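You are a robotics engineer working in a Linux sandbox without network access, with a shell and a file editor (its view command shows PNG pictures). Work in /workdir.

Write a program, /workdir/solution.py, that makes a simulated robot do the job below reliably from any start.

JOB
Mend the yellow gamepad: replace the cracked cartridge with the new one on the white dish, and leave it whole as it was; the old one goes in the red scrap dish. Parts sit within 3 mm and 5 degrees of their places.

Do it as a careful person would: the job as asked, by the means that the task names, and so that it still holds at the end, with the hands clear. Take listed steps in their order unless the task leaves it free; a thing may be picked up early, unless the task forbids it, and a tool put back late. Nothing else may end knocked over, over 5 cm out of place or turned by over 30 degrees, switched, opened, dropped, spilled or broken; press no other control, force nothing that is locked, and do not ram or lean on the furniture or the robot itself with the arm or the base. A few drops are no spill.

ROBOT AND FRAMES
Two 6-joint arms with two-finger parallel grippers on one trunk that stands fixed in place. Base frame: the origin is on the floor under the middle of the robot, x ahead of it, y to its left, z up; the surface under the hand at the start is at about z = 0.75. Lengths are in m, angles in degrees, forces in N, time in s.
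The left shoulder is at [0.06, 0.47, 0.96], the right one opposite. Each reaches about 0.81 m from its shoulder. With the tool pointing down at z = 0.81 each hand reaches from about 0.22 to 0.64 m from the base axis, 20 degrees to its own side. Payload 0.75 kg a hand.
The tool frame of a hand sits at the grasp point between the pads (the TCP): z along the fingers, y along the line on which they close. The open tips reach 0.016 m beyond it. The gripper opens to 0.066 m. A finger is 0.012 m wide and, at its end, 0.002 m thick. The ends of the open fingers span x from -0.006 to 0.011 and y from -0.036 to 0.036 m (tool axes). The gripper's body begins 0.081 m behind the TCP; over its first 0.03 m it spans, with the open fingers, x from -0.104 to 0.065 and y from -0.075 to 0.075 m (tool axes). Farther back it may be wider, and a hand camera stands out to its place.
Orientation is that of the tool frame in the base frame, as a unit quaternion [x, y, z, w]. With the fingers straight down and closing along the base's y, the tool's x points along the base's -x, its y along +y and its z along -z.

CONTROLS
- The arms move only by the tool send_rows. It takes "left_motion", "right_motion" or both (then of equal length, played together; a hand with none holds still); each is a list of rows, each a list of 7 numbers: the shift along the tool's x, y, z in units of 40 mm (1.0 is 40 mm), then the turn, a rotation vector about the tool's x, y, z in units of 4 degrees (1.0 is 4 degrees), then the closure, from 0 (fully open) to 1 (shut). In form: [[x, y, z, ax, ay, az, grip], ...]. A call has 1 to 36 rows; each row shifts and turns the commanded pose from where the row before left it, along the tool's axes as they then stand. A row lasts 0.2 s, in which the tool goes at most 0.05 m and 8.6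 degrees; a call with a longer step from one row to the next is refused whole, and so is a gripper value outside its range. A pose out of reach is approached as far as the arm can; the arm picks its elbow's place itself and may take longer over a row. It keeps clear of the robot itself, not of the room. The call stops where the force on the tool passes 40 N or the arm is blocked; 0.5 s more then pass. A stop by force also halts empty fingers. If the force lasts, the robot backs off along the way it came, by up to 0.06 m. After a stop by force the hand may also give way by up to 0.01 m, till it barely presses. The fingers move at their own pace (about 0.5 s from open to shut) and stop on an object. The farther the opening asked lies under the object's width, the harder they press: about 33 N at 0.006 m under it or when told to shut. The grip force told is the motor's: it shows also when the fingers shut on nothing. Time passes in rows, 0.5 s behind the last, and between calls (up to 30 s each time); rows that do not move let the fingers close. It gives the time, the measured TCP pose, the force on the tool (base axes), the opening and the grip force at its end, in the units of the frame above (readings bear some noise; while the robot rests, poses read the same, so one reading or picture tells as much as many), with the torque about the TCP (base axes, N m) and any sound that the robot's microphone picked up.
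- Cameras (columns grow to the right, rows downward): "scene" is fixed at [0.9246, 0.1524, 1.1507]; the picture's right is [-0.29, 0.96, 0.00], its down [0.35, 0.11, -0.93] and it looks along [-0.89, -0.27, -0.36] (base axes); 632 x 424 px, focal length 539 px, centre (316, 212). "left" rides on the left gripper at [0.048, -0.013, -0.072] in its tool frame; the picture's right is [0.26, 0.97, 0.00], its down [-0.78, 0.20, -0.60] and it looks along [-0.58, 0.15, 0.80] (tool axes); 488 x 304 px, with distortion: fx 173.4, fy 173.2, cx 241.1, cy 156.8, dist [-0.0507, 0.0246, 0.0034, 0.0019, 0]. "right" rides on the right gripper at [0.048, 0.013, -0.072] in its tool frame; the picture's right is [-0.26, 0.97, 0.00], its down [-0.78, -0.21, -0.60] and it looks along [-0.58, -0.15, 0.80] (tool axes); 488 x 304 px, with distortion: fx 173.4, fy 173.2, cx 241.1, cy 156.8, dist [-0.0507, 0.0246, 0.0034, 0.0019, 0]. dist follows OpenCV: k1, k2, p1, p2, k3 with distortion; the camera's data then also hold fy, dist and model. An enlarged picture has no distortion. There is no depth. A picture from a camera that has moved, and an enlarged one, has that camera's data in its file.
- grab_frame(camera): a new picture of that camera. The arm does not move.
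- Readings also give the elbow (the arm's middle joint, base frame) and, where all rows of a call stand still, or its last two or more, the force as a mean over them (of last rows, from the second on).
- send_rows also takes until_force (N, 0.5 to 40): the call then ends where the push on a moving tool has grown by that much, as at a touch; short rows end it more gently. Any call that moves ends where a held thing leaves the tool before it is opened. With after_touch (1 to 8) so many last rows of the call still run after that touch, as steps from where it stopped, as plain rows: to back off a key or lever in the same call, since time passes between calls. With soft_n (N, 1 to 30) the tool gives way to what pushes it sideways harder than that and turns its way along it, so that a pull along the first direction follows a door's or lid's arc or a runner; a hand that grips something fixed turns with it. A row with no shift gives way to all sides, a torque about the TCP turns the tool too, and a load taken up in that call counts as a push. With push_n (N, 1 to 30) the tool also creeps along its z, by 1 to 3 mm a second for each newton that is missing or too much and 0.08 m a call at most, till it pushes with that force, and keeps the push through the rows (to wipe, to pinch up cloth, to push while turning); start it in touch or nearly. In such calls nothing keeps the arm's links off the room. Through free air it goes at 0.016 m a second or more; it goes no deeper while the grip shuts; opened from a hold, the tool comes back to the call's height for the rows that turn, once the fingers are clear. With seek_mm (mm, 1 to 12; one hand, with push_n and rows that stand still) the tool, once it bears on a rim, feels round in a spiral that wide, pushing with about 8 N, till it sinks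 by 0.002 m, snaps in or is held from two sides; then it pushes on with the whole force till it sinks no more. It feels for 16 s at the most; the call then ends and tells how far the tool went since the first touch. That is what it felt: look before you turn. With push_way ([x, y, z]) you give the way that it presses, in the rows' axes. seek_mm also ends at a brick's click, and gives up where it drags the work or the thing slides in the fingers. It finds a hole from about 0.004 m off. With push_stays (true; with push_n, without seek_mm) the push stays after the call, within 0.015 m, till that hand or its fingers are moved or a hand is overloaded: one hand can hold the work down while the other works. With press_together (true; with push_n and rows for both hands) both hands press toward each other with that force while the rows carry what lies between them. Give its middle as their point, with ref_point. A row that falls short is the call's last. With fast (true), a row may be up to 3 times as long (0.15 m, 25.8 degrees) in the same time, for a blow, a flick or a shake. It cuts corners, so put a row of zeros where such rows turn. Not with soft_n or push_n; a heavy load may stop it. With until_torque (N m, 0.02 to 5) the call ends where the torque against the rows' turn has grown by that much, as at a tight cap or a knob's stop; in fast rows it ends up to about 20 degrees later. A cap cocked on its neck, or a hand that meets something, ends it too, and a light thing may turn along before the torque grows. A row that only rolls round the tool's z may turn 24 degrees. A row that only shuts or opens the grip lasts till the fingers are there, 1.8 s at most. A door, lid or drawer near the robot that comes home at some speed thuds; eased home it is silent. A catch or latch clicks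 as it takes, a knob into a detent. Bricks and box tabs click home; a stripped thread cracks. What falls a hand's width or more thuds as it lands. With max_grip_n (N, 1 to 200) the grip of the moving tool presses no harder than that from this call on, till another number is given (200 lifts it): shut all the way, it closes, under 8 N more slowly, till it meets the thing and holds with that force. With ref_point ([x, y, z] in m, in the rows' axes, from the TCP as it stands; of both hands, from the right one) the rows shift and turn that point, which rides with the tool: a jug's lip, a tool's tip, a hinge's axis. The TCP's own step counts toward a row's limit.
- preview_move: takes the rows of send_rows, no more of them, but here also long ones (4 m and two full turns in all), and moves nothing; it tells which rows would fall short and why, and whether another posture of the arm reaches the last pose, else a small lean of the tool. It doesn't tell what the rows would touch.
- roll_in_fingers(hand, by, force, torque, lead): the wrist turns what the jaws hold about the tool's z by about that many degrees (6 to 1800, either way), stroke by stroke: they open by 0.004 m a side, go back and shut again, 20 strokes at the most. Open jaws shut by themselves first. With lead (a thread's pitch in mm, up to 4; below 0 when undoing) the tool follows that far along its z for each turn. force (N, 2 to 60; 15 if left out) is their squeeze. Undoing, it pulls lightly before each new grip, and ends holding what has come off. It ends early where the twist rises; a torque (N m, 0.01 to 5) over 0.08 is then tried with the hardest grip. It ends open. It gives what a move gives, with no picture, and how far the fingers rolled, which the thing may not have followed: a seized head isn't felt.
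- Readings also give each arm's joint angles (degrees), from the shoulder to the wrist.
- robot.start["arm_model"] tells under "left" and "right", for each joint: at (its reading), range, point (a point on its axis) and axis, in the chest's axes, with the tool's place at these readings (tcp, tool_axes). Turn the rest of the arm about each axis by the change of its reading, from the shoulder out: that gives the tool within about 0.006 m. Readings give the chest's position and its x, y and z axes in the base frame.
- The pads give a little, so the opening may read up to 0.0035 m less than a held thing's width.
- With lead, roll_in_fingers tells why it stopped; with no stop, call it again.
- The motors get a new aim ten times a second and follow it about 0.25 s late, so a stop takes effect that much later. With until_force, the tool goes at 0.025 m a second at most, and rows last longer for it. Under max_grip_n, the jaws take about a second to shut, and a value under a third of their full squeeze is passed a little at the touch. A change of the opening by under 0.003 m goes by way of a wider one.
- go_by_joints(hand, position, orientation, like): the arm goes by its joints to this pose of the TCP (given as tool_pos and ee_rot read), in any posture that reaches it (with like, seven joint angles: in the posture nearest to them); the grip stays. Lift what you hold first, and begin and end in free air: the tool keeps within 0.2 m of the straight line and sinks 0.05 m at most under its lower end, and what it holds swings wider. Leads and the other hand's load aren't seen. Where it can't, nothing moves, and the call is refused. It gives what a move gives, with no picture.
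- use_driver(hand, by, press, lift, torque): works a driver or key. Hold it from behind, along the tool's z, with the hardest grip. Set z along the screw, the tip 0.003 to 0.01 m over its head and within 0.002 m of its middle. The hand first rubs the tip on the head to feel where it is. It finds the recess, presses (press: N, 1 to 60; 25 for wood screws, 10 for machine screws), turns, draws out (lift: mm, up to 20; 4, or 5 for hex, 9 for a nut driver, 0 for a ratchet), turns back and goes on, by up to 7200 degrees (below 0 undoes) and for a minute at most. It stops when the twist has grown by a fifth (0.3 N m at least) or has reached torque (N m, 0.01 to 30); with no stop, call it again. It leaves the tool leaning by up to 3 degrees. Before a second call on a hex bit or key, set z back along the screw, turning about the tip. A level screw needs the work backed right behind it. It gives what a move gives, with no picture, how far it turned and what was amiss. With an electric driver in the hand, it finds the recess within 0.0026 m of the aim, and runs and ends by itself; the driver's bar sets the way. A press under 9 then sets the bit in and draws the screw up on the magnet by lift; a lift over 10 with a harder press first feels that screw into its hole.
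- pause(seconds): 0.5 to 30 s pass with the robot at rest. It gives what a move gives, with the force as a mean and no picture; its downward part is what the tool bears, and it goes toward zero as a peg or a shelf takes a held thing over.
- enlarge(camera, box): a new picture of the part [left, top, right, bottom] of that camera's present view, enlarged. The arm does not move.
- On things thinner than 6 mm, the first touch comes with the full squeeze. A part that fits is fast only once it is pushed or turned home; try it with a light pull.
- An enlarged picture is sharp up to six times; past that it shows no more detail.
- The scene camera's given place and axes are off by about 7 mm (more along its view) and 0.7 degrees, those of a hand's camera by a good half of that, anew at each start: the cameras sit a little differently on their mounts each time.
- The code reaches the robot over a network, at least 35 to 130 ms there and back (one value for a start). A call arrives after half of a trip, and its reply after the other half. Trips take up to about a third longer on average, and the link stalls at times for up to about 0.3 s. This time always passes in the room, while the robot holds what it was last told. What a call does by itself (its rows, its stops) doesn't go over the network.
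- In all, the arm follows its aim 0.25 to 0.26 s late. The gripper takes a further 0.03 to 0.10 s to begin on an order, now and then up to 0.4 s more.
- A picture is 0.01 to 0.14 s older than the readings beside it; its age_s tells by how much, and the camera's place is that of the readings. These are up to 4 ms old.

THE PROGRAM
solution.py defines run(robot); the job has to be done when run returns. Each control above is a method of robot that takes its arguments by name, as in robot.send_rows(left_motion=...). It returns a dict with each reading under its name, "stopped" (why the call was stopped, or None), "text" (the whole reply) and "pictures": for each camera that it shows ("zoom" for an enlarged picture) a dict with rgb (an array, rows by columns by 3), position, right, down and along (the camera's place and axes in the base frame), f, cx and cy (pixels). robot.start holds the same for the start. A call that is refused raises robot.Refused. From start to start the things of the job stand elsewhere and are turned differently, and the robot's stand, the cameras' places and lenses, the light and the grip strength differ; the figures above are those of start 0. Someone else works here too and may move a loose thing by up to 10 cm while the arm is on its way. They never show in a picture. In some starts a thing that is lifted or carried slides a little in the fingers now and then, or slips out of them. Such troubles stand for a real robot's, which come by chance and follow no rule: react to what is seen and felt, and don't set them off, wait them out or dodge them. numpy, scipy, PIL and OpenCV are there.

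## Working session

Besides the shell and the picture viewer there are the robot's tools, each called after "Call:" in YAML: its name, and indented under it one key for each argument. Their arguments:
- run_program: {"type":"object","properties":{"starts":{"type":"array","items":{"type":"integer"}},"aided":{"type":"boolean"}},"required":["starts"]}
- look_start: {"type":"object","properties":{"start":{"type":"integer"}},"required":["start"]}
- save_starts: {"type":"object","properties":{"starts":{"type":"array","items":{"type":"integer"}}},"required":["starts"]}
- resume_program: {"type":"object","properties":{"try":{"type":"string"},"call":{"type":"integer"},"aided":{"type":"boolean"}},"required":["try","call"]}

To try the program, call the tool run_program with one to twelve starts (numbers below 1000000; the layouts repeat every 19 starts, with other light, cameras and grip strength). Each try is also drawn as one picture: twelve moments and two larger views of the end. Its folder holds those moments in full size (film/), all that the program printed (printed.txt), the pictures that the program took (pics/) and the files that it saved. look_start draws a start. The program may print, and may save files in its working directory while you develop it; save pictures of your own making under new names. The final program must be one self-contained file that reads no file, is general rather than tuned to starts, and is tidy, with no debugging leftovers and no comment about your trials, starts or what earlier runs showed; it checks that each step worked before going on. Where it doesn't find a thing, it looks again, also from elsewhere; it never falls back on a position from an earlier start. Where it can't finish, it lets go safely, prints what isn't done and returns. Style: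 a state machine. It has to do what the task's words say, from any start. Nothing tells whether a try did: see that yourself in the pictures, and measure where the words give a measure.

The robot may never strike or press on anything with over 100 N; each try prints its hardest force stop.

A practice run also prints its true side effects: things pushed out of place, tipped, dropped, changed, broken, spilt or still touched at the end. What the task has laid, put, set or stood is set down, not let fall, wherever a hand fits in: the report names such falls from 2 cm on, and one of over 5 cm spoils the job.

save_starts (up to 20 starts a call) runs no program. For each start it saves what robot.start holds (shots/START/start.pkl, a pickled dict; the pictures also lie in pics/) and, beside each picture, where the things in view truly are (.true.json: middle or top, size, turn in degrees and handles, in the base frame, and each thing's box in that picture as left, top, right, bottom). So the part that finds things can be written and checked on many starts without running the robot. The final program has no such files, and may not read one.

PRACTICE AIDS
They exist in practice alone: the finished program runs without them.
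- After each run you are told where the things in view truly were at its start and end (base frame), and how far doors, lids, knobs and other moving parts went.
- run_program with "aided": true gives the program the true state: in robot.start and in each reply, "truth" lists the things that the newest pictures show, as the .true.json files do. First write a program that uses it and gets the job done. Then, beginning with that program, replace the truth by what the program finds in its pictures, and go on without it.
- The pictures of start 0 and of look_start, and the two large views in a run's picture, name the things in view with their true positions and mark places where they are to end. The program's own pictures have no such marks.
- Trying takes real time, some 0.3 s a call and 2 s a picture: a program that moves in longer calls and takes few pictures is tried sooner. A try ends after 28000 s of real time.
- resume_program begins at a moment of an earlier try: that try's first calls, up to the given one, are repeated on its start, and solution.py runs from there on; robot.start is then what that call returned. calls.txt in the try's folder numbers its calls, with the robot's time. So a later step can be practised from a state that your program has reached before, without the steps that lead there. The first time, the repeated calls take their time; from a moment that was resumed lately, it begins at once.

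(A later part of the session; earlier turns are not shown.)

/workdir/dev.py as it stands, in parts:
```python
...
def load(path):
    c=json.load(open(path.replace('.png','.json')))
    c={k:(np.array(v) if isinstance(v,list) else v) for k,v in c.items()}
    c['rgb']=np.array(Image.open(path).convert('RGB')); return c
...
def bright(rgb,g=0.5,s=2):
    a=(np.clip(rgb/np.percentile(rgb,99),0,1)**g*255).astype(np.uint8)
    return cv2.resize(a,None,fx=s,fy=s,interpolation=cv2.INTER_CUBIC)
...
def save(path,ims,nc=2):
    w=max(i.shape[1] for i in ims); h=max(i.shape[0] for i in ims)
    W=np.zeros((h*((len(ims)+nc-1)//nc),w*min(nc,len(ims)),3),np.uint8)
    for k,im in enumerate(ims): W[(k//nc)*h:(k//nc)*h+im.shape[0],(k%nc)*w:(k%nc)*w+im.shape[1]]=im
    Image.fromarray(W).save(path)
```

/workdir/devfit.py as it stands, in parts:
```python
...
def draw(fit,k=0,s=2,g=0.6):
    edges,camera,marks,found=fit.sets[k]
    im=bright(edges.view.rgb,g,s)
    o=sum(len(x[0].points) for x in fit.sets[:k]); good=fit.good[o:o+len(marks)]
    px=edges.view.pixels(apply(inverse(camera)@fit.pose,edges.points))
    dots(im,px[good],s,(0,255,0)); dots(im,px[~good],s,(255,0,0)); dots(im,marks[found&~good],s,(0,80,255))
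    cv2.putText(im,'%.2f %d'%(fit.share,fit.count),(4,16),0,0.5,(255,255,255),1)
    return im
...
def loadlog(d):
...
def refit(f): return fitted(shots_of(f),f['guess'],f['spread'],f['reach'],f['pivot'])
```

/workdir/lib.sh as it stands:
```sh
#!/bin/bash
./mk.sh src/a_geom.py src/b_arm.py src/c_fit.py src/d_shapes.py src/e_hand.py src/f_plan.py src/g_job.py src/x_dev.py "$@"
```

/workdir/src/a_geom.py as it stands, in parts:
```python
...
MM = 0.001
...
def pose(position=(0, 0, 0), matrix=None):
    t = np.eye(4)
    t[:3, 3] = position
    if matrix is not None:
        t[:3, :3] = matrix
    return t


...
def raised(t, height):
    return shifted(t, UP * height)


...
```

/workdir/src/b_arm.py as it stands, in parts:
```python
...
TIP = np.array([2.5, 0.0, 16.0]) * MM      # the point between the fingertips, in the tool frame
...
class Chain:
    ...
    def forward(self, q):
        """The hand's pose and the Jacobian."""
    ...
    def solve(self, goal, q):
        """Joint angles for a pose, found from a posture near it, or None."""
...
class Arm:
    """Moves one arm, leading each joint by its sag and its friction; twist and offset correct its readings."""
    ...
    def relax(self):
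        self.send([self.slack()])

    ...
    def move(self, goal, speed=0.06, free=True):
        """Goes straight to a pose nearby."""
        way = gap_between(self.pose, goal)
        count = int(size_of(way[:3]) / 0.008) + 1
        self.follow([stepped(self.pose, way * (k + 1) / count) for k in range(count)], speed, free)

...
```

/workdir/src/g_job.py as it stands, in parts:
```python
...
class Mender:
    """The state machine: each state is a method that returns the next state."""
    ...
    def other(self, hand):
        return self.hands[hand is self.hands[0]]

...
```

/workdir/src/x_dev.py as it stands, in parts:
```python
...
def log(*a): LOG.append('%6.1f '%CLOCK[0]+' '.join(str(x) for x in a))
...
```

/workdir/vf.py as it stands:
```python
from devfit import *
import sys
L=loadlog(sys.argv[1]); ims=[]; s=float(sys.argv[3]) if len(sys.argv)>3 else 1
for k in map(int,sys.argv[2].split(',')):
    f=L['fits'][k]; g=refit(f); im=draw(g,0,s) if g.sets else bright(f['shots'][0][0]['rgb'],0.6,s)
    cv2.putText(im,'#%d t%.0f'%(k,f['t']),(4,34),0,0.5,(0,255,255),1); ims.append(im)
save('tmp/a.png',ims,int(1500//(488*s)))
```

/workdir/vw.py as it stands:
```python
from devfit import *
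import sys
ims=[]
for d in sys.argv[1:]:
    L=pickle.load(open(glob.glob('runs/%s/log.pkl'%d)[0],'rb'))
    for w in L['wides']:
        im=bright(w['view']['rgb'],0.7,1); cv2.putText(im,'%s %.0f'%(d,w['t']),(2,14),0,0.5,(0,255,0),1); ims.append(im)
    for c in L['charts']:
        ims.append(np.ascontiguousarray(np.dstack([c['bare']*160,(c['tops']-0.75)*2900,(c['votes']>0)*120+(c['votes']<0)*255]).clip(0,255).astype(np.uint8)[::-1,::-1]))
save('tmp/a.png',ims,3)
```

```bash
cd /workdir && cat > lg.sh <<'EOF'
#!/bin/bash
# lg.sh RUN_start from to [all]
awk -v a=$2 -v b=$3 '$1>=a && $1<=b' runs/$1/log.txt | sed -e 's/  */ /g' -e 's/\[ /[/g' -e 's/\/fit_thing//' -e 's/share //' -e 's/array//g' | cut -c1-170 | if [ -z "$4" ]; then grep -v ' go d'; else cat; fi
EOF
cat > st.sh <<'EOF'
#!/bin/bash
for r in "$@"; do echo "== $r"; grep -E '^ *[0-9.]+ (CHOOSE|SURVEY|RECOVER|INSPECT|DIAGNOSE|  !!)' runs/$r/log.txt | sed -e 's/  */ /g' -e 's/thumb //' -e 's/cpu.*//' -e 's/CHOOSE //' -e 's/\[ /[/' | awk '{k=$2 $3 $4; if (k!=p || $2=="!!") print; p=k}' | head -${N:-30}; done
EOF
chmod +x lg.sh st.sh; ./lg.sh 033_start0 0 90 | head -40; ./st.sh 033_start1 033_start4 033_start8 033_start12 033_start15
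```

```text
 0.0 SURVEY 
 14.1 fit#0 g/survey/calibrate black 0.47 n 127 [4.4 -3.4 -5.5 -0. -0.2 -0. ]
 17.6 fit#1 g/survey/calibrate black 0.67 n 181 [2.1 1.2 -0.1 0.3 -0.1 -0.3]
 17.6 likely gamepad [([365., -27., -60.])]
 17.6 fit#2 survey/search yellow 0.11 n 28 [1.1 -16.9 15.2 4.4 4. 0.2]
 17.6 fit#3 survey/search yellow 0.08 n 18 [-3.4 16.3 1. 1.1 -0.5 3.7]
 17.6 fit#4 survey/search yellow 0.06 n 22 [-7.4 -14.9 0. 2.2 1.6 -1.8]
 17.6 likely gamepad [([332., -95., -98.])]
 17.6 fit#5 survey/search yellow 0.89 n 302 [-1.4 15. -11.7 -1.1 -2.6 -0.4]
 17.6 likely scrap dish [([350., 113., 23.])]
 17.6 fit#6 survey/search red 0.97 n 112 [1.2 2.2 -2.7 -0.1 0.2 -4.2]
 17.6 likely new cartridge [([412., -8., 0.]), ([562., -140., 7.]), ([542., 42., 7.])]
 17.6 fit#7 survey/search teal 0.87 n 59 [0.7 2.4 -0.5 0.1 -0. 7.5]
 29.0 fit#8 g/survey/calibrate black 0.80 n 213 [4.3 -3.5 -5.5 -0. -0.4 -0. ]
 36.6 fit#9 g/survey/calibrate black 0.73 n 191 [2.1 1.2 -0.2 0.2 -0.1 -0.4]
 36.6 likely gamepad [([355., -78., -53.])]
 36.6 fit#10 survey/search yellow 0.13 n 33 [2. -13.3 -11.2 -2.9 -6.1 -0.5]
 36.6 fit#11 survey/search yellow 0.08 n 25 [-0.1 -5.1 1.4 -1.2 -2.5 5.1]
 36.6 fit#12 survey/search yellow 0.07 n 21 [5.6 -15.7 -20.4 -3.7 -2.9 -2.3]
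 36.6 likely gamepad [([330., -85., -98.])]
 36.6 fit#13 survey/search yellow 0.90 n 382 [2.2 0.2 0.1 -1.9 2.2 -0.9]
 43.0 likely gamepad []
 43.0 likely gamepad []
 43.0 found [('gamepad', ([319., -75., -98.])), ('scrap dish', ([352., 115., 18.])), ('new cartridge', ([413., -5., 7.]))] [0.8, 0.73]
 49.9 CHOOSE thumb grip TABLE right turn 180 lean 20 to [410. -170. 750.] -97 helper cpu 0.3
 49.9 TAKE thumb grip right
 56.6 fit#14 take/look yellow 0.93 n 315 [-1.1 0.8 -1.1 1.2 -0.7 1.1]
 62.1 fit#15 hold_pad_down/look yellow 0.10 n 19 [11.2 0.3 -11.1 -1.8 -2.4 0.3]
 62.1 likely gamepad [([352., -78., -105.])]
 62.1 fit#16 look/search yellow 0.86 n 195 [1.2 4.7 9.1 -2.4 0.3 5.4]
 62.1 !! Moved 
 70.7 CHOOSE thumb grip TABLE right turn 180 lean 20 to [390. -190. 750.] -99 helper cpu 0.2
 70.7 TAKE thumb grip right
 73.2 fit#17 take/look yellow 0.92 n 296 [-34.7 -6.1 -0.3 0. -0. 1.6]
 73.2 !! Moved 
 73.2 CHOOSE thumb grip TABLE right turn 180 lean 20 to [410. -170. 750.] -97 helper cpu 0.2
 73.2 TAKE thumb grip right
 76.5 fit#18 take/look yellow 0.91 n 306 [-0.3 2.8 -0. 0.1 0. 0. ]
 82.0 fit#19 hold_pad_down/look yellow 0.09 n 28 [9.3 14.3 9.1 1.7 -3.2 1. ]
 82.0 likely gamepad []
== 033_start1
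 0.0 SURVEY 
 43.6 grip TABLE left turn 0 lean 35 to [370. -110. 750.] -43 helper 
 192.6 cover TABLE left turn 0 lean 35 to [450. -110. 750.] -43 helper 
 239.9 !! Trouble the cover does not come off
 239.9 RECOVER cover left
 247.0 SURVEY cover left
 278.9 cover TABLE left turn 0 lean 35 to [350. -170. 750.] -74 helper 
 344.3 DIAGNOSE cracked cartridge left
 349.8 cracked cartridge DISH left turn 0 lean 20 to [516.5 115.3 754. ] -75 
 383.5 new cartridge PAD left turn -90 lean 20 to [408.9 82.3 769.5] 15 
 432.1 cover TABLE right turn 0 lean 20 to [450. -170. 750.] -74 
1251.5 !! Moved 
1251.5 cover TABLE right turn 180 lean 20 to [450. -170. 750.] -71 
1255.8 !! Trouble the cover is not in sight
1255.8 RECOVER cover right
1263.2 SURVEY cover right
1293.6 cover PAD right turn 180 lean 28 to [372. 69. 776.5] -72 
1299.3 !! Trouble the cover is not in sight
1299.3 RECOVER cover right
== 033_start4
 0.0 SURVEY 
 38.3 grip TABLE right turn 180 lean 20 to [410. -210. 750.] -81 helper 
 105.3 grip TABLE left turn 0 lean 28 to [410. 50. 750.] -81 helper 
 149.3 !! Trouble the grip does not come off
 149.3 RECOVER grip left
 155.8 SURVEY grip left
 185.7 grip TABLE left turn 0 lean 20 to [370. 50. 750.] -78 helper 
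 248.8 cover TABLE right turn 180 lean 20 to [470. -270. 750.] -78 helper 
 310.8 DIAGNOSE cracked cartridge right
 320.1 cracked cartridge DISH left turn 0 lean 35 to [503. 38.5 754. ] -71 
 357.0 new cartridge PAD right turn 0 lean 28 to [394.1 -95.1 769.5] 11 
 399.1 cover PAD right turn 180 lean 20 to [389.5 -73.6 776.5] -78 
 412.6 !! Moved 
 412.6 cover PAD right turn 180 lean 20 to [389.5 -73.6 776.5] -78 
 442.8 grip PAD right turn 59 lean 20 to [394.1 -95.1 787.5] -78 
 517.1 !! Trouble the grip does not go in
 517.1 RECOVER grip right
 519.9 grip TABLE right turn 59 lean 19 to [350. -210. 750.] -78 
 533.6 SURVEY grip right
 565.3 grip PAD right turn 180 lean 20 to [385.4 -93.1 787.5] -77 
 620.8 grip PAD left turn -15 lean 28 to [376.2 -50.1 787.5] -77 
 661.0 INSPECT grip left
== 033_start8
 0.0 SURVEY 
 49.2 grip TABLE left turn 0 lean 28 to [430. 210. 750.] -82 helper 
 145.1 !! Trouble the grip does not come off
 145.1 RECOVER grip left
 151.4 SURVEY grip left
 186.7 grip TABLE left turn 0 lean 20 to [490. 190. 750.] -80 helper 
 243.6 cover TABLE left turn 0 lean 35 to [350. -110. 750.] -80 helper 
 301.1 DIAGNOSE cracked cartridge left
 306.4 cracked cartridge DISH left turn 0 lean 10 to [286.5 9.6 754. ] -94 
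 342.8 new cartridge PAD left turn 0 lean 20 to [333.5 141.6 769.5] 9 
 467.1 !! Trouble the new cartridge does not go in
 467.1 RECOVER new cartridge left
 469.9 new cartridge TABLE left turn 0 lean 19 to [490. 90. 750.] 9 
 483.6 SURVEY new cartridge left
 524.6 new cartridge PAD left turn 0 lean 20 to [333.1 148.5 769.5] 11 
 531.4 !! Trouble the new cartridge is not in sight
 531.4 RECOVER new cartridge left
== 033_start12
 0.0 SURVEY 
 42.3 grip TABLE right turn 180 lean 28 to [430. -130. 750.] -82 helper 
 112.3 grip TABLE left turn 0 lean 20 to [490. 110. 750.] -82 helper 
 156.3 !! Trouble the grip does not come off
 156.3 RECOVER grip left
 162.6 SURVEY grip left
 193.2 grip TABLE right turn 180 lean 35 to [430. -190. 750.] -81 helper 
 250.1 cover TABLE right turn 180 lean 35 to [450. -290. 750.] -111 helper 
 310.3 DIAGNOSE cracked cartridge right
 321.8 cracked cartridge DISH left turn 0 lean 35 to [570.8 82.8 754. ] -59 
 366.4 new cartridge PAD right turn 90 lean 28 to [445.7 -10.4 769.5] 8 
 413.5 cover PAD right turn 180 lean 35 to [442.4 11.4 776.5] -81 
 442.8 !! Trouble the right arm does not get to its place
 442.8 RECOVER cover right
 445.5 cover TABLE right turn 179 lean 35 to [450. -290. 750.] -110 
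 460.1 SURVEY cover right
 482.7 cover PAD right turn 180 lean 20 to [444.4 15.5 776.5] -81 
 517.9 !! Trouble the right arm does not get to its place
 517.9 RECOVER cover right
 520.6 cover TABLE right turn -179 lean 19 to [510. -170. 750.] -81 
== 033_start15
 0.0 SURVEY 
 43.2 grip TABLE left turn 0 lean 28 to [270. -110. 750.] -110 helper 
 179.0 cover TABLE left turn 0 lean 35 to [310. -190. 750.] -80 helper 
 234.7 !! Trouble the cover does not come off
 234.7 RECOVER cover left
 241.4 SURVEY cover left
 273.3 cover TABLE left turn 0 lean 35 to [250. -210. 750.] -81 helper 
 333.2 DIAGNOSE cracked cartridge left
 338.7 cracked cartridge DISH left turn 0 lean 20 to [390.9 110.6 754. ] -117 
 368.1 new cartridge PAD left turn 0 lean 20 to [258.1 6.2 769.5] -21 
 412.4 !! Trouble the left arm does not get to its place
 412.4 RECOVER new cartridge left
 415.3 new cartridge TABLE left turn 0 lean 19 to [350. 30. 750.] -21 
 428.4 SURVEY new cartridge left
 465.3 new cartridge PAD left turn 0 lean 10 to [248.2 -1.6 769.5] -22 
 520.9 cover PAD right turn 0 lean 0 to [256.4 18.8 776.5] -112 
 565.4 grip PAD right turn -135 lean 28 to [248.2 -1.6 787.5] -112 
 674.5 INSPECT grip right
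```

```bash
cd /workdir && python vw.py 033_start0 >/dev/null; python - <<'EOF'
from devfit import *
L=loadlog('033_start0'); ims=[]
for w in L['wides'][:5]:
    im=bright(w['view']['rgb'],0.7,1); ims.append(im)
for k in (2,10,15,16):
    g=refit(L['fits'][k]); ims.append(draw(g,0,1))
save('tmp/a.png',ims,3)
EOF
```

```text
(no output)
```

View /workdir/tmp/a.png

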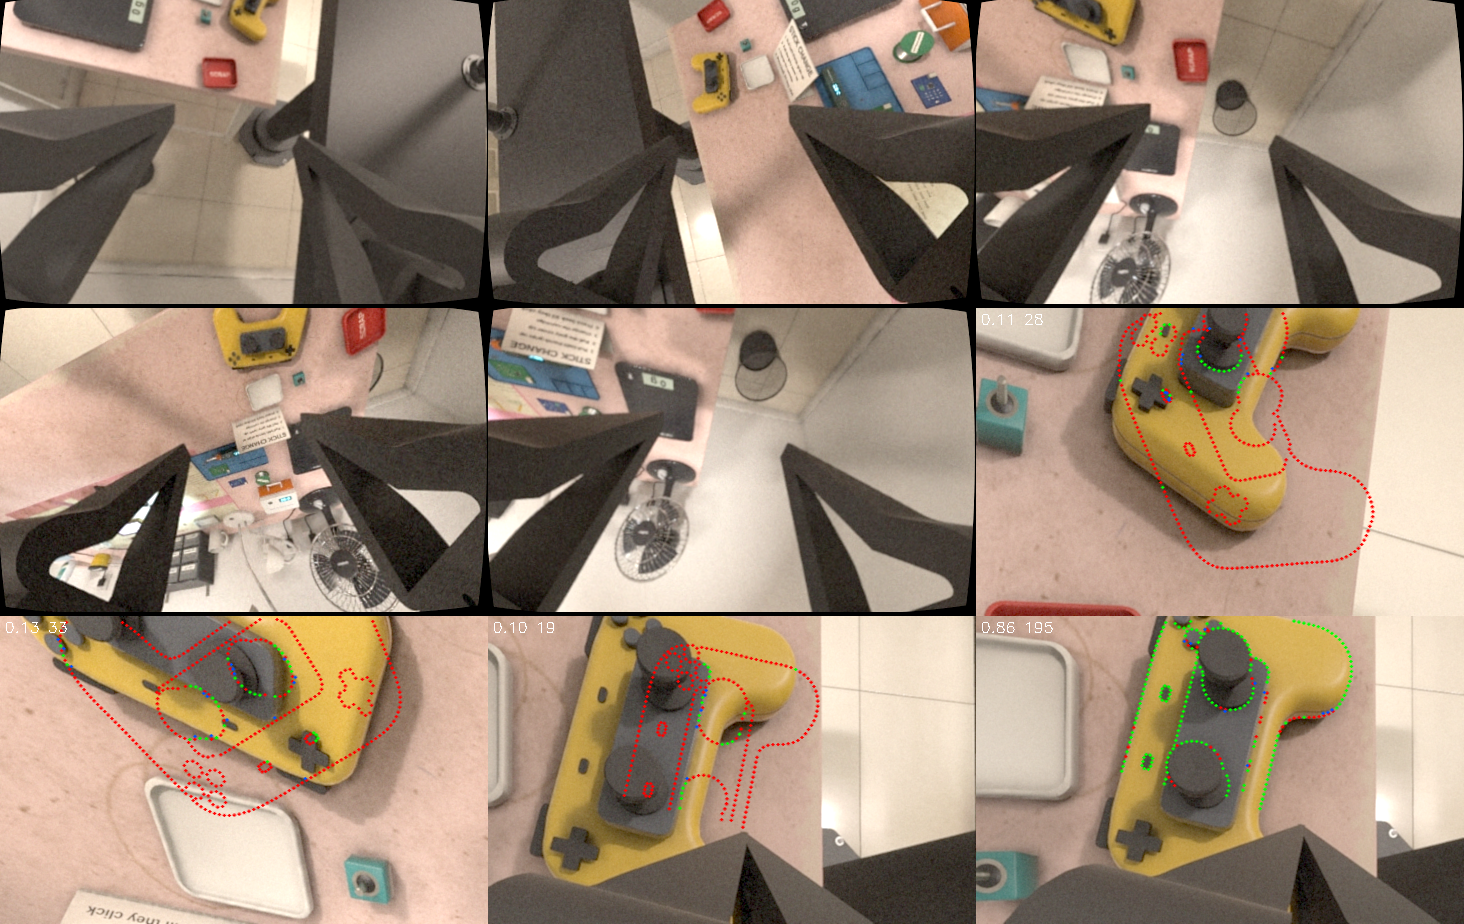

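```bash
cd /workdir && for a in "033_start1 205 240" "033_start4 120 150" "033_start8 118 146" "033_start12 128 157" "033_start15 205 235"; do echo "== $a"; ./lg.sh $a | sed -e 's/hold_pad_down/hpd/' | tail -14; done
```

```text
== 033_start1 205 240
 212.8 r GO d [-1.6 0.2 -3.9] err [1.7 1.5 4. ] F [2.7 2.8 0.5] gap 0.0
 214.4 r GO d [-1.7 -1.5 -7. ] err [2.3 2.4 6.9] F [-1.5 -0.9 6.1] gap 0.0
 216.1 r GO d [0. 0. -4.] err [1. 1.5 4. ] F [2. 2. 0.3] gap 0.0
 218.1 fit#34 take/look yellow 0.99 n 277 [0.3 1.4 -0.4 0.2 0. 0.4]
 221.6 fit#35 take/look yellow 0.99 n 259 [-0.3 0.7 -0.3 0.3 -0.2 0. ]
 228.7 l GO d [0. 0. 3.] err [-0.7 0.6 -3.1] F [1.3 -1.6 0.1] gap 28.9
 230.4 l GO d [0.7 -0.6 6.1] err [-1.8 0.7 -5.2] F [2.3 -1.2 -0.4] gap 28.9
 232.3 l GO d [1.8 -0.7 8.2] err [-2.3 1.7 -7. ] F [2.6 -2.7 -3.2] gap 28.9
 234.1 l GO d [2.3 -1.7 10. ] err [-3.6 1.7 -8.3] F [3.5 -2.1 -6.9] gap 28.9
 235.9 l GO d [3.6 -1.7 11.3] err [-3.1 1.9 -9.8] F [1.2 -0.4 -6. ] gap 28.9
 238.1 l GO d [3.1 -1.9 12.8] err [-2.5 1.1 -7.2] F [3.7 -1.5 -6.3] gap 28.9
 239.9 l GO d [2.5 -1.1 -10.8] err [-0.4 0.1 0.8] F [0. 1.4 -2.2] gap 28.9
 239.9 !! Trouble the cover does not come off
 239.9 RECOVER cover left
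== 033_start4 120 150
 127.2 fit#23 take/look yellow 0.93 n 276 [1.9 1.5 1.1 -0.4 -0. 1. ]
 132.1 fit#24 take/look yellow 0.93 n 267 [1.2 0.2 -0.4 0. -0.2 0.3]
 134.7 HEARD ['pop']
 136.2 HEARD ['snap']
 136.2 l GO d [0. 0. 3.] err [-0.5 0. -2.6] F [1.6 -1.8 -2.7] gap 17.7
 137.7 l GO d [0.5 -0. 5.6] err [-1.6 0.5 -5.2] F [3.7 -3.5 -2.4] gap 17.7
 139.5 l GO d [1.6 -0.5 8.2] err [-2.5 0.3 -7.1] F [3.7 -4.7 -4.1] gap 17.7
 141.3 l GO d [2.5 -0.3 10.1] err [-4. 1.5 -9.3] F [-0.9 0.4 -5.8] gap 17.7
 143.3 l GO d [4. -1.5 12.3] err [-3.5 0.8 -10.3] F [3.8 -4.3 -4.4] gap 17.7
 145.3 l GO d [3.5 -0.8 13.3] err [-5.2 1.8 -12.2] F [2.3 -2.4 -4.9] gap 17.7
 147.5 l GO d [5.2 -1.8 15.2] err [-4.8 0.9 -12. ] F [3.7 -5. -5. ] gap 17.7
 149.3 l GO d [4.8 -0.9 -9. ] err [-0.4 -0.5 0. ] F [1.3 -1. -0.1] gap 17.7
 149.3 !! Trouble the thumb grip does not come off
 149.3 RECOVER thumb grip left
== 033_start8 118 146
 124.5 r GO d [-2. -0.6 -5.6] err [-2.7 -0.8 -1.7] F [-0.5 -0.5 -0.4] gap 0.0
 125.8 r GO d [2.7 0.8 -1.3] err [-0.7 1.1 0.9] F [-0.5 -0.5 0.3] gap 0.0
 127.4 r GO d [0.7 -1.1 -3.9] err [-0.2 2.4 4. ] F [1.6 1.8 2.3] gap 0.0
 129.0 r GO d [0. 0. -4.] err [0.2 1.6 3.6] F [0.2 0.4 2.4] gap 0.0
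 130.8 fit#25 take/look yellow 0.96 n 272 [-0.6 0.8 0.6 -0.2 0.4 0.4]
 134.1 fit#26 take/look yellow 0.95 n 249 [-0.9 -0.4 0.2 -0.1 0.2 -0.2]
 136.7 l GO d [0. 0. 3.] err [-1.1 0.4 -2.8] F [1.6 -2.1 -1.7] gap 17.8
 138.2 l GO d [1.1 -0.4 5.8] err [-1.7 1. -4.7] F [1. -1.2 -4.1] gap 17.8
 139.8 l GO d [1.7 -1. 7.7] err [-2.3 1.9 -5.3] F [-0.3 -0.5 -4.1] gap 17.8
 141.6 l GO d [2.3 -1.9 8.3] err [-2.7 2. -5.5] F [1.9 -2.1 -4.2] gap 17.8
 143.3 l GO d [2.7 -2. 8.5] err [-3. 1.5 -5.6] F [2. -2.2 -5.3] gap 17.8
 145.1 l GO d [3. -1.5 -9.4] err [1. 0.5 0.5] F [0.2 1.2 0.6] gap 17.8
 145.1 !! Trouble the thumb grip does not come off
 145.1 RECOVER thumb grip left
== 033_start12 128 157
 133.6 fit#33 take/look yellow 0.93 n 268 [2.2 1.4 0.6 0. -0.5 0.7]
 136.9 fit#34 take/look yellow 0.91 n 250 [0.5 0.4 -0. 0.1 -0.1 0.2]
 143.6 HEARD ['pop']
 143.6 l GO d [0. 0. 3.] err [0.1 -0.4 -2.3] F [1. -0.9 -0.6] gap 17.7
 145.1 HEARD ['snap']
 145.1 l GO d [-0.1 0.4 5.3] err [-1.4 0.6 -5.3] F [5. -2.4 -0.5] gap 17.7
 146.9 l GO d [1.4 -0.6 8.3] err [-2. 1.1 -8. ] F [4.9 -3.6 -1.5] gap 17.7
 148.7 l GO d [2. -1.1 11. ] err [-3. 0.5 -7.7] F [3.3 -3.2 -4.9] gap 17.7
 150.6 l GO d [3. -0.5 10.7] err [-3.4 1.4 -10.4] F [3.8 -4.7 -4.6] gap 17.7
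 152.6 l GO d [3.4 -1.4 13.4] err [-2.4 1. -9.9] F [4.3 -4.8 -3.8] gap 17.7
 154.5 l GO d [2.4 -1. 12.9] err [-3.2 2.5 -10.4] F [3.1 -3.4 -4.8] gap 17.7
 156.3 l GO d [3.2 -2.5 -10.6] err [1.2 0.7 -0.1] F [0.5 0.3 0.7] gap 17.7
 156.3 !! Trouble the thumb grip does not come off
 156.3 RECOVER thumb grip left
== 033_start15 205 235
 208.2 r GO d [-0.9 -1.1 -4. ] err [1.1 0.2 0.7] F [-0.6 -0.1 0.2] gap 0.0
 209.9 r GO d [-1.1 -0.2 -3.7] err [2.2 2.5 4.6] F [2.1 0.9 -0.3] gap 0.0
 211.6 r GO d [0. 0. -4.] err [1.6 1.9 3.3] F [1.3 1.5 0.3] gap 0.0
 213.4 fit#25 take/look yellow 0.94 n 259 [0.8 0.4 0.3 0.1 -0.1 0. ]
 218.3 fit#26 take/look yellow 0.92 n 236 [0.5 0.2 0. -0. -0.2 0.1]
 224.0 l GO d [0. 0. 3.] err [-0.6 1. -2.5] F [1. -1.4 -1.1] gap 29.1
 225.7 l GO d [0.6 -1. 5.5] err [-0.1 2.2 -4.8] F [2.4 -2.1 -2.9] gap 28.9
 227.5 l GO d [0.1 -2.2 7.8] err [-1.3 3. -7.2] F [2.8 -3.9 -6.7] gap 28.9
 229.3 l GO d [1.3 -3. 10.2] err [-1. 2.9 -6.9] F [4.1 -3.6 -6.2] gap 28.9
 231.1 l GO d [1. -2.9 9.9] err [-1.9 2.8 -7.3] F [0.7 -0.9 -6.1] gap 28.9
 232.9 l GO d [1.9 -2.8 10.3] err [-1.5 2.7 -8.3] F [3.5 -2.9 -7.8] gap 28.9
 234.7 l GO d [1.5 -2.7 -9.7] err [0.6 1.1 0.4] F [-0.4 -0.5 -1.3] gap 28.9
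 234.7 !! Trouble the cover does not come off
 234.7 RECOVER cover left
```

```bash
cd /workdir && cat > tmp/k.py <<'EOF'

DATA=[]
_n2=Arm.note
def note2(self,reply):
    _n2(self,reply)
    if getattr(self,'aligned',False):
        qc=self.chain.solve(self.command,self.q); t,J=self.chain.forward(self.q)
        F=np.array(reply[self.side+'_contact_force']); T=np.array(reply[self.side+'_torque'])
        tcp=(t@pose(-TIP))[:3,3]
        if qc is not None: DATA.append((self.side,qc-self.q,J.T@np.r_[F,T+np.cross(tcp-t[:3,3],F)],self.sag.copy(),F,self.q.copy()))
Arm.note=note2
_h=Mender.hold_pad_down
class End(Exception): pass
def hpd(self):
    _h(self); hand=self.other(self.hand); p=hand.pose
    for d in (6,10,14,18,22,26):
        hand.move(raised(p,-d*MM),0.02,free=False)
        if hand.force[2]>16: break
    hand.relax(); hand.move(raised(p,0.03))
    pickle.dump(DATA,open('k.pkl','wb')); raise End()
Mender.hold_pad_down=hpd
_run=run
def run(robot):
    try: _run(robot)
    except End: pass
EOF
./lib.sh tmp/k.py
```

```text
1590 solution.py
```

Call:
run_program:
  starts: [4,15]

```text
start 4: the program ran to its end; ended at 72 s after 52 calls; force stops 0; side effects: none; picture: runs/034_start4/film.png
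truly, at the start (base frame, m): yellow gamepad middle [0.393, -0.079, 0.765], turned -81.0 degrees; cartridge middle [0.56, -0.048, 0.764], turned -70.0 degrees; stick cover middle [0.399, -0.078, 0.781], turned -81.0 degrees; thumb grip middle [0.395, -0.056, 0.796], turned -81.0 degrees; thumb grip middle [0.402, -0.1, 0.796], turned -81.0 degrees; red scrap dish top [0.515, 0.022, 0.754], turned -90.0 degrees; white dish middle [0.498, -0.138, 0.754], turned -90.0 degrees; service card middle [0.569, -0.175, 0.79], turned -90.0 degrees; red scrap dish middle [0.515, 0.022, 0.758], turned -90.0 degrees; kitchen scale tare button middle [0.624, -0.085, 0.769], slid to -0.0 (shut 0.0, open 0.002); cordless soldering iron middle [0.628, -0.283, 0.762], turned -90.0 degrees
truly, at the end (base frame, m): yellow gamepad middle [0.396, -0.086, 0.765], turned -82.0 degrees; cartridge middle [0.56, -0.048, 0.764], turned -70.0 degrees; stick cover middle [0.402, -0.085, 0.781], turned -82.0 degrees; thumb grip middle [0.399, -0.063, 0.796], turned -82.0 degrees; thumb grip middle [0.405, -0.107, 0.796], turned -82.0 degrees; red scrap dish top [0.515, 0.022, 0.754], turned -90.0 degrees; red scrap dish middle [0.515, 0.022, 0.758], turned -90.0 degrees; white dish middle [0.498, -0.138, 0.754], turned -90.0 degrees; service card middle [0.569, -0.175, 0.79], turned -90.0 degrees; cordless soldering iron middle [0.628, -0.283, 0.762], turned -90.0 degrees; kitchen scale middle [0.71, -0.03, 0.759], turned -90.0 degrees; soldering tray middle [0.665, -0.29, 0.757], turned -90.0 degrees; green circuit board middle [0.692, -0.34, 0.756], turned -90.0 degrees
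truly, parts that move: kitchen scale tare button slides from 0 (shut) to 2 (open) mm: -0 at the start, -0 to -0 on the way, -0 at the end; iron's power key slides from 0 (shut) to 2 (open) mm: -0 at the start, -0 to -0 on the way, -0 at the end
t 72.2 cpu 8 fits 15

start 15: the program ran to its end; ended at 76 s after 51 calls; force stops 0; side effects: none; picture: runs/034_start15/film.png
truly, at the start (base frame, m): yellow gamepad middle [0.277, 0.034, 0.765], turned -113.0 degrees; cartridge middle [0.445, 0.041, 0.764], turned 55.0 degrees; stick cover middle [0.282, 0.032, 0.781], turned -113.0 degrees; thumb grip middle [0.291, 0.053, 0.796], turned -113.0 degrees; thumb grip middle [0.274, 0.012, 0.796], turned -113.0 degrees; red scrap dish top [0.415, 0.122, 0.754], turned -90.0 degrees; service card middle [0.469, -0.075, 0.79], turned -90.0 degrees; white dish middle [0.398, -0.038, 0.754], turned -90.0 degrees; iron's power key middle [0.528, -0.184, 0.772], slid to -0.0 (shut 0.0, open 0.002); cordless soldering iron middle [0.528, -0.183, 0.762], turned -90.0 degrees; kitchen scale tare button middle [0.524, 0.015, 0.769], slid to -0.0 (shut 0.0, open 0.002); red scrap dish middle [0.415, 0.122, 0.758], turned -90.0 degrees; soldering tray middle [0.565, -0.19, 0.757], turned -90.0 degrees; green circuit board middle [0.592, -0.24, 0.756], turned -90.0 degrees; kitchen scale middle [0.61, 0.07, 0.759], turned -90.0 degrees; solder reel middle [0.679, -0.128, 0.762], turned -130.0 degrees
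truly, at the end (base frame, m): yellow gamepad middle [0.281, 0.044, 0.765], turned -113.0 degrees; cartridge middle [0.445, 0.041, 0.764], turned 55.0 degrees; stick cover middle [0.286, 0.042, 0.781], turned -113.0 degrees; thumb grip middle [0.295, 0.062, 0.796], turned -113.0 degrees; thumb grip middle [0.278, 0.021, 0.796], turned -113.0 degrees; red scrap dish top [0.415, 0.122, 0.754], turned -90.0 degrees; white dish middle [0.398, -0.038, 0.754], turned -90.0 degrees; red scrap dish middle [0.415, 0.122, 0.758], turned -90.0 degrees; service card middle [0.469, -0.075, 0.79], turned -90.0 degrees; kitchen scale tare button middle [0.524, 0.015, 0.769], slid to -0.0 (shut 0.0, open 0.002); cordless soldering iron middle [0.528, -0.183, 0.762], turned -90.0 degrees; iron's power key middle [0.528, -0.184, 0.772], slid to -0.0 (shut 0.0, open 0.002); soldering tray middle [0.565, -0.19, 0.757], turned -90.0 degrees; kitchen scale middle [0.61, 0.07, 0.759], turned -90.0 degrees; green circuit board middle [0.592, -0.24, 0.756], turned -90.0 degrees; solder reel middle [0.679, -0.128, 0.762], turned -130.0 degrees
truly, parts that move: iron's power key slides from 0 (shut) to 2 (open) mm: -0 at the start, -0 to -0 on the way, -0 at the end; kitchen scale tare button slides from 0 (shut) to 2 (open) mm: -0 at the start, -0 to -0 on the way, -0 at the end; thumb stick turns from 0 (shut) to 20 (open) degrees: -0 at the start, -0 to -0 on the way, -0 at the end
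t 75.5 cpu 8 fits 9
```

```bash
cd /workdir && for r in 034_start4 034_start15; do ./lg.sh $r 60 200 | grep GO | tail -8; done; python - <<'EOF'
import pickle,numpy as np
np.set_printoptions(precision=2,suppress=True,linewidth=200)
for r in ('034_start4','034_start15'):
    D=pickle.load(open('runs/%s/k.pkl'%r,'rb'))
    for side in ('left','right'):
        d=[x for x in D if x[0]==side]
        dq=np.array([x[1] for x in d]); tau=np.array([x[2] for x in d])
        K=[];R=[];B=[]
        for j in range(6):
            A=np.c_[dq[:,j],np.ones(len(dq))]; c=np.linalg.lstsq(A,-tau[:,j],rcond=None)[0]; K.append(c[0]); B.append(-c[1]/c[0]*57.3); R.append(np.std(A@c+tau[:,j]))
        print(r,side,len(d),'K',np.array(K),'zero',np.array(B),'res',np.array(R),'range',np.ptp(dq,axis=0)*57.3)
EOF
```

```text
 61.0 l GO d [0. 0. -6.] err [3.2 -3.4 5.9] F [0.1 -1.8 4.7] gap 0.0
 62.8 l GO d [-3.2 3.4 -9.9] err [3.7 -4.1 9.6] F [-3.2 3.3 10.2] gap 0.0
 64.8 l GO d [-3.7 4.1 -13.6] err [4.3 -5. 13.7] F [-3.4 5.3 10.2] gap 0.0
 67.0 l GO d [-4.3 5. -17.7] err [5.5 -6.5 18. ] F [-3.7 3.7 13. ] gap 0.0
 69.4 l GO d [-5.5 6.5 -22. ] err [6.9 -8.2 21.6] F [-4.8 6. 16.9] gap 0.0
 60.5 r GO d [1.1 -0.3 -6.2] err [0.3 -0.1 -0.4] F [0.1 0. 1.2] gap 0.0
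 61.9 r GO d [-0.3 0.1 -2.6] err [0.4 0.7 0.9] F [-0.5 0.6 1.4] gap 0.0
 63.3 r GO d [-0.4 -0.7 -3.9] err [0.7 0.9 3.9] F [-1.4 -3. 5.5] gap 0.0
 64.9 r GO d [0. 0. -4.] err [1.7 2.1 4. ] F [0.4 1.1 3. ] gap 0.0
 66.5 r GO d [0. 0. -6.] err [2.3 3.3 6.2] F [-0.2 -1.2 5.8] gap 0.0
 68.3 r GO d [-2.3 -3.3 -10.2] err [2.7 4.4 10. ] F [-0.9 -3.3 9.1] gap 0.0
 70.4 r GO d [-2.7 -4.4 -14. ] err [3.5 6.1 14. ] F [-2.2 -5.6 15.4] gap 0.0
 72.6 r GO d [-3.5 -6.1 -18. ] err [4.6 8.6 18.3] F [-3. -6.3 16.5] gap 0.0
034_start4 left 24 K [-13.64 257.9  179.76  11.02  83.34   1.67] zero [-0.49 -0.9  -0.59  0.61  0.05 -0.22] res [0.25 1.32 0.58 0.19 0.32 0.03] range [0.25 2.43 1.12 1.48 0.33 1.54]
034_start4 right 7 K [-57.22 -26.83  11.88 -34.62 117.08   7.7 ] zero [ 0.01 -0.82 -2.43  0.19 -0.09 -0.18] res [0.2  0.21 0.32 0.06 0.18 0.01] range [0.26 0.35 0.32 0.34 0.2  0.37]
034_start15 left 11 K [ 299.24   36.95 -339.04    2.14   82.04   -0.48] zero [ 0.02 -0.67 -0.43  0.53  0.    0.26] res [0.18 0.15 0.45 0.12 0.15 0.01] range [0.07 0.4  0.14 0.64 0.53 0.53]
034_start15 right 21 K [-27.53 234.24 181.22   2.51  94.92  -0.96] zero [ 0.3  -0.69 -0.61  1.05  0.1  -0.19] res [0.23 0.86 0.59 0.09 0.33 0.03] range [0.32 2.12 0.76 2.39 0.75 2.5 ]
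```

```bash
cd /workdir && for a in "033_start12 428 443" "033_start15 398 413" ; do echo "== $a"; ./lg.sh $a all | tail -12; done;  for a in "033_start4 460 490" "033_start8 362 420" ; do echo "== $a"; ./lg.sh $a all | sed -e 's/measure\///' -e 's/seat\///' | head -44; done
```

```text
== 033_start12 428 443
 429.5 CHOOSE cover PAD right turn 179 lean 35 to [442.4 11.4 776.5] -81 cpu 0.0
 429.5 SEAT cover right
 434.2 r go d [-12. 300.5 55.2] err [-4. -0.5 -2. ] F [-2.7 -2.3 -0.8] gap 28.9
 434.2 fit#100 seat/look yellow 1.00 n 128 [1.5 1.5 0.2 0.9 -1. -0.3]
 435.9 r go d [4.4 1. -14.4] err [-1.2 1.2 -1. ] F [-1.1 -0.7 0.2] gap 28.9
 437.3 r go d [1.2 -1.2 1. ] err [-0.9 0.6 -1.3] F [-3.4 -1.3 -0.6] gap 28.9
 438.7 r go d [0.9 -0.6 1.3] err [-0.2 0.5 -0.9] F [0.9 1.1 0.4] gap 28.9
 440.0 r go d [0.2 -0.5 0.9] err [-0.8 -0.4 -1.1] F [1.7 1.2 -1.3] gap 28.9
 441.4 r go d [0.8 0.4 1.1] err [-1.1 -0.3 -2.4] F [1.7 1.3 -0.7] gap 28.9
 442.8 r go d [1.1 0.3 2.4] err [-1.6 -0.5 -1.8] F [0.8 1.5 -1.2] gap 28.9
 442.8 !! Trouble the right arm does not get to its place
 442.8 RECOVER cover right
== 033_start15 398 413
 399.8 CHOOSE new cartridge PAD left turn 0 lean 19 to [258.1 6.2 769.5] -21 cpu 0.0
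 399.8 SEAT new cartridge left
 403.1 l go d [-165.1 -19.7 34.9] err [0.8 -0.6 2. ] F [0.7 -1.3 -0.5] gap 21.1
 403.1 fit#60 seat/look yellow 0.89 n 238 [-0.9 6.9 -2.6 1.7 -0.5 0.6]
 405.3 l go d [-1.5 5.9 -21.4] err [-0.3 -0.7 0.7] F [-0.3 0.9 -1. ] gap 21.1
 406.7 l go d [0.3 0.7 -0.7] err [-0.8 0.1 0. ] F [1.3 -2.4 -1.2] gap 21.1
 408.2 l go d [0.8 -0.1 -0. ] err [-1. 1. -1.] F [1. -1.3 -0.6] gap 21.1
 409.6 l go d [1. -1. 1.] err [-0.6 0.7 -0.6] F [1.1 -2. -0.2] gap 21.1
 411.0 l go d [0.6 -0.7 0.6] err [0.7 -0.4 0.2] F [0.6 -2.2 -2.1] gap 21.1
 412.4 l go d [-0.7 0.4 -0.2] err [-0.6 2.9 -0.9] F [0. 2.3 -1.3] gap 21.1
 412.4 !! Trouble the left arm does not get to its place
 412.4 RECOVER new cartridge left
== 033_start4 460 490
 460.9 r go d [-1.1 0.2 -4.9] err [0.5 -0.4 0.2] F [-1.6 -2. -0.5] gap 32.9
 462.7 r go d [-0.5 0.4 -18.2] err [0.5 0.2 -0.3] F [-0.6 -0.9 -0.6] gap 32.9
 462.7 fit#89 take/look black 1.00 n 83 [-0. 0.3 -0.3 -0.2 -0.2 0. ]
 465.6 r GO d [0. 0. 12.] err [-0.3 -0.6 -1.6] F [-0.9 -1.4 -1.3] gap 17.7
 465.6 fit#90 g/take/look_at_held black 1.00 n 65 [0.1 0.1 -0.1 -0.1 0.4 -0. ]
 465.6 CHOOSE thumb grip PAD right turn 59 lean 19 to [394.1 -95.1 787.5] -78 cpu 0.0
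 465.6 SEAT thumb grip right
 468.4 r go d [0.1 110.6 56.8] err [-1.7 -0.4 -1. ] F [0.1 -1.2 0.2] gap 17.7
 468.4 fit#91 look yellow 0.95 n 200 [-7.8 -1.1 -1. -0.2 0.6 0.3]
 470.2 r go d [-4.9 -0.6 -16.2] err [0.3 0.5 -0.3] F [0.9 1.3 -0.1] gap 17.7
 470.2 fit#92 look yellow 0.97 n 211 [0.3 0.4 -0.2 0. -0.1 -0.1]
 470.2 fit#93 look_at_held black 0.93 n 56 [0.1 0.1 -0.2 -0.1 -0.4 -0. ]
 472.6 r GO d [0.2 -0.4 -8.5] err [1. 0.6 3.4] F [-1.9 -0.9 5.1] gap 17.7
 472.6 fit#94 look yellow 0.96 n 205 [-0.2 -0.5 -0. -0. -0.2 0. ]
 472.6 fit#95 look_at_held black 0.92 n 59 [-0.1 -0. 0.1 -0.1 0. -0. ]
 472.6 fit#96 look yellow 0.96 n 212 [-0. 0.1 0.1 -0. 0.1 -0. ]
 472.6 fit#97 look_at_held black 0.91 n 58 [-0. 0. -0. -0.1 -0.2 -0.1]
 475.1 r GO d [0. 0.1 5.4] err [-0.9 -1. -2.9] F [1.5 1. -0.4] gap 17.7
 476.5 r go d [0.4 0.1 2.9] err [-1. -0.7 -4.6] F [-0.4 -1.3 -1.9] gap 17.7
 478.0 r go d [1. 0.7 4.6] err [-0.3 0.6 -1.6] F [1. 1.9 -1.9] gap 17.7
 479.4 r go d [0.3 -0.6 1.6] err [0.2 -0.4 -0.5] F [2.1 1.5 -0.4] gap 17.7
 479.4 fit#98 look yellow 0.95 n 207 [0.1 0. -0. 0. 0. 0. ]
 479.4 fit#99 look_at_held black 0.97 n 60 [-0. 0. 0. -0.1 0. -0. ]
 481.7 r GO d [0.4 0.5 -7.9] err [-0.8 0.3 0.6] F [0.4 -0.7 -0.4] gap 17.7
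 481.7 fit#100 look yellow 0.97 n 209 [0.1 -0. -0. -0. -0.1 -0. ]
 481.7 fit#101 look_at_held black 0.88 n 53 [0.2 0.1 -0.3 -0. -0.2 -0. ]
 483.7 r GO d [1.2 -0.5 -4.1] err [0.6 0.9 2.2] F [1.3 1.1 0. ] gap 17.7
 483.7 fit#102 look yellow 0.97 n 206 [0.2 0.2 -0.2 -0. -0.1 0. ]
 483.7 fit#103 look_at_held black 0.82 n 53 [-0.2 -0.1 0.4 -0.1 -0. -0. ]
 483.7 fit#104 look yellow 0.96 n 206 [-0. 0. 0. -0. -0. 0.]
 483.7 fit#105 look_at_held black 0.80 n 51 [-0.9 -0.2 1.5 -0.1 2.3 -0. ]
 486.4 r GO d [-0. 0. 11.5] err [-0.5 -0.8 0.1] F [-1.5 -1.9 -2. ] gap 17.7
 487.8 r go d [0.7 -0.5 -0.2] err [0.1 0.6 0.9] F [1.2 3.2 -0.2] gap 17.7
 489.2 r go d [-0.1 -0.6 -0.9] err [-1.1 -0.9 -0.8] F [0.7 1. -1.2] gap 17.7
== 033_start8 362 420
 363.5 l go d [-108.7 6.3 39.2] err [0.3 -0.3 1.3] F [0.5 0.8 0. ] gap 21.1
 363.5 fit#66 look yellow 0.97 n 199 [2.1 -6.3 -0.6 -0.2 0.6 -0. ]
 365.3 l go d [1.8 -5.1 -17.8] err [-0.2 0.4 -0.6] F [-0.7 1.1 -0.3] gap 21.1
 366.7 l go d [0.2 -0.4 0.6] err [-0.2 -0.9 1.2] F [-0.1 0.2 -1.1] gap 21.1
 368.1 l go d [0.2 0.9 -1.2] err [0.4 -0.2 0.1] F [-0.2 -0.7 -1.5] gap 21.1
 368.1 fit#67 look yellow 0.99 n 232 [-0.5 -0.4 0.1 -0.1 0.1 -0.1]
 368.1 fit#68 look_at_held teal 0.91 n 177 [0.1 -0. -0.1 0.1 -0.1 0.1]
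 370.0 l go d [-0.9 1.2 0.2] err [-1. 0.4 -1.4] F [-1.2 2.2 -1. ] gap 21.1
 371.3 l go d [1. -0.4 1.4] err [0.1 -0.4 -0.8] F [0.6 -0.1 -1.7] gap 21.1
 372.7 l go d [-0.1 0.4 0.8] err [-0. 0.9 -0.6] F [0. -0.3 -0.3] gap 21.1
 374.1 l go d [0. -0.9 0.6] err [0.4 -0.3 -0.1] F [0.6 -1.8 -1.6] gap 21.1
 374.1 fit#69 look yellow 0.99 n 233 [-0. 0.1 -0.4 0.1 0. -0. ]
 374.1 fit#70 look_at_held teal 0.91 n 177 [0. -0. -0. 0.1 0. 0. ]
 376.0 l go d [-0.8 1.5 -0. ] err [-1.3 1.1 -0.9] F [-0.9 1.4 -1.4] gap 21.1
 377.4 l go d [1.3 -1.1 0.9] err [1. -1.5 1.3] F [1. -1.7 -0.7] gap 21.1
 378.8 l go d [-1. 1.5 -1.3] err [-1.1 0. -0.1] F [-1.3 1.5 -0.6] gap 21.1
 380.2 l go d [1.1 -0. 0.1] err [0.3 -0.5 0.2] F [0.3 0.7 -0.3] gap 21.1
 380.2 fit#71 look yellow 0.98 n 233 [0. 0.1 0.3 0. -0. 0. ]
 380.2 fit#72 look_at_held teal 0.91 n 176 [0. -0. -0. 0.1 0. 0. ]
 382.1 l go d [-0.3 1.3 0.2] err [-0.6 0.1 -0.4] F [-1.4 0.7 -0.5] gap 21.1
 382.1 fit#73 look yellow 0.99 n 234 [-0.2 -0.1 -0.3 -0. -0. -0. ]
 382.1 fit#74 look_at_held teal 0.90 n 155 [0. -0. -0. 0.1 0. 0. ]
 383.9 l go d [0.2 0.9 0.2] err [0.4 -0.8 -0.4] F [1.2 -1.8 -1.4] gap 21.1
 385.3 l go d [-0.4 0.8 0.4] err [0.6 0.1 0. ] F [1.2 -3.3 -1.2] gap 21.1
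 385.3 fit#75 look yellow 0.98 n 233 [0. 0.1 0.3 -0. -0. -0. ]
 385.3 fit#76 look_at_held teal 0.91 n 176 [0. -0. -0. 0.1 -0. 0. ]
 387.8 l GO d [-0.7 0.9 -8.5] err [1.7 -1.6 4.6] F [-1.6 2.7 4.9] gap 21.1
 387.8 fit#77 look yellow 0.98 n 234 [0.2 -0.6 -0.3 0. -0. -0. ]
 387.8 fit#78 look_at_held teal 0.91 n 176 [0. -0. -0. 0.1 0. 0. ]
 387.8 fit#79 look yellow 0.99 n 234 [-0. 0.1 0. -0.1 -0. -0. ]
 387.8 fit#80 look_at_held teal 0.91 n 176 [0. -0. -0. 0.1 0. 0. ]
 390.3 l GO d [-0. 0.1 3.7] err [-0.7 1.4 -0.6] F [-0.6 1.2 -1. ] gap 21.1
 391.6 l go d [-0.9 0.8 0.7] err [-0.3 0.2 0.5] F [-0.1 -0.7 -1.1] gap 21.1
 391.6 fit#81 look yellow 0.99 n 233 [0.4 0.3 0.3 0.1 0. 0.1]
 391.6 fit#82 look_at_held teal 0.88 n 171 [0. -0. -0.1 0.1 0. 0.1]
 393.5 l go d [0.4 1. -0.4] err [-0.1 1.9 -0.7] F [-0.6 1.1 -0.6] gap 21.1
 394.8 l go d [0.1 -1.9 0.7] err [0.5 -1.3 0.9] F [0.2 -0.2 -0.2] gap 21.1
 396.2 l go d [-0.5 1.3 -0.9] err [-1. 1.1 -1.2] F [-0.3 0.5 -0.5] gap 21.1
 397.6 l go d [1. -1.1 1.2] err [-0.5 0.3 -0.7] F [0.4 0.6 -1.1] gap 21.1
 399.0 l go d [0.5 -0.3 0.7] err [0.4 -0.5 -0. ] F [2.1 -2.5 0.2] gap 21.1
 399.0 fit#83 look yellow 0.98 n 232 [0. -0.2 -0.3 -0.1 0. -0. ]
 399.0 fit#84 look_at_held teal 0.92 n 175 [-0.1 0. 0.1 0. -0.1 0. ]
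 400.8 l go d [-0.7 1.4 -0.3] err [0.9 -0.3 0.4] F [1.4 -1.3 0.5] gap 21.1
 402.2 l go d [-0.9 0.3 -0.4] err [0.2 -0.1 -0.3] F [0.1 1.5 -0.5] gap 21.1
```

```bash
cd /workdir && ./lg.sh 033_start8 342 468 | grep -E 'GO|look_at_held teal' | awk '/GO/{print} !/GO/&&c++<2{print}' | head -24; python vf.py 033_start8 63,64,65,66,77,78 1.0
```

```text
 342.8 l GO d [0. 0. 40.] err [-0.6 1.2 -3.8] F [0.8 -1.3 0.1] gap 34.1
 360.7 l GO d [0. 0. 12.] err [-1. 0.7 -4.8] F [2.3 -3. -1.8] gap 21.1
 360.7 fit#65 g/take/look_at_held teal 0.94 n 181 [-0.3 0.1 0.6 0. -0.1 0.1]
 368.1 fit#68 seat/measure/look_at_held teal 0.91 n 177 [0.1 -0. -0.1 0.1 -0.1 0.1]
 387.8 l GO d [-0.7 0.9 -8.5] err [1.7 -1.6 4.6] F [-1.6 2.7 4.9] gap 21.1
 390.3 l GO d [-0. 0.1 3.7] err [-0.7 1.4 -0.6] F [-0.6 1.2 -1. ] gap 21.1
 418.5 l GO d [-1.4 1.6 -9.4] err [1.7 -1.7 4.6] F [-1.8 1.1 4.3] gap 21.1
 421.1 l GO d [-0.1 0.1 3.8] err [0.8 -0.4 -1.7] F [1.6 -2. -1.2] gap 21.1
 441.0 l GO d [-0.5 1.4 -8.7] err [1.4 -1.6 4.9] F [0.4 0.3 1.5] gap 21.1
 443.4 l GO d [-0.2 0. 3.2] err [-0.5 2.1 -1.3] F [0.3 -0.3 -2.3] gap 21.1
 464.5 l GO d [-0.4 0.9 -8.6] err [1.1 -1.3 4.8] F [-2. 3.1 5.5] gap 21.1
 467.1 l GO d [-0.2 0.1 4.1] err [-0.2 0.8 -1.6] F [-0.2 -2.6 -1. ] gap 21.1
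```

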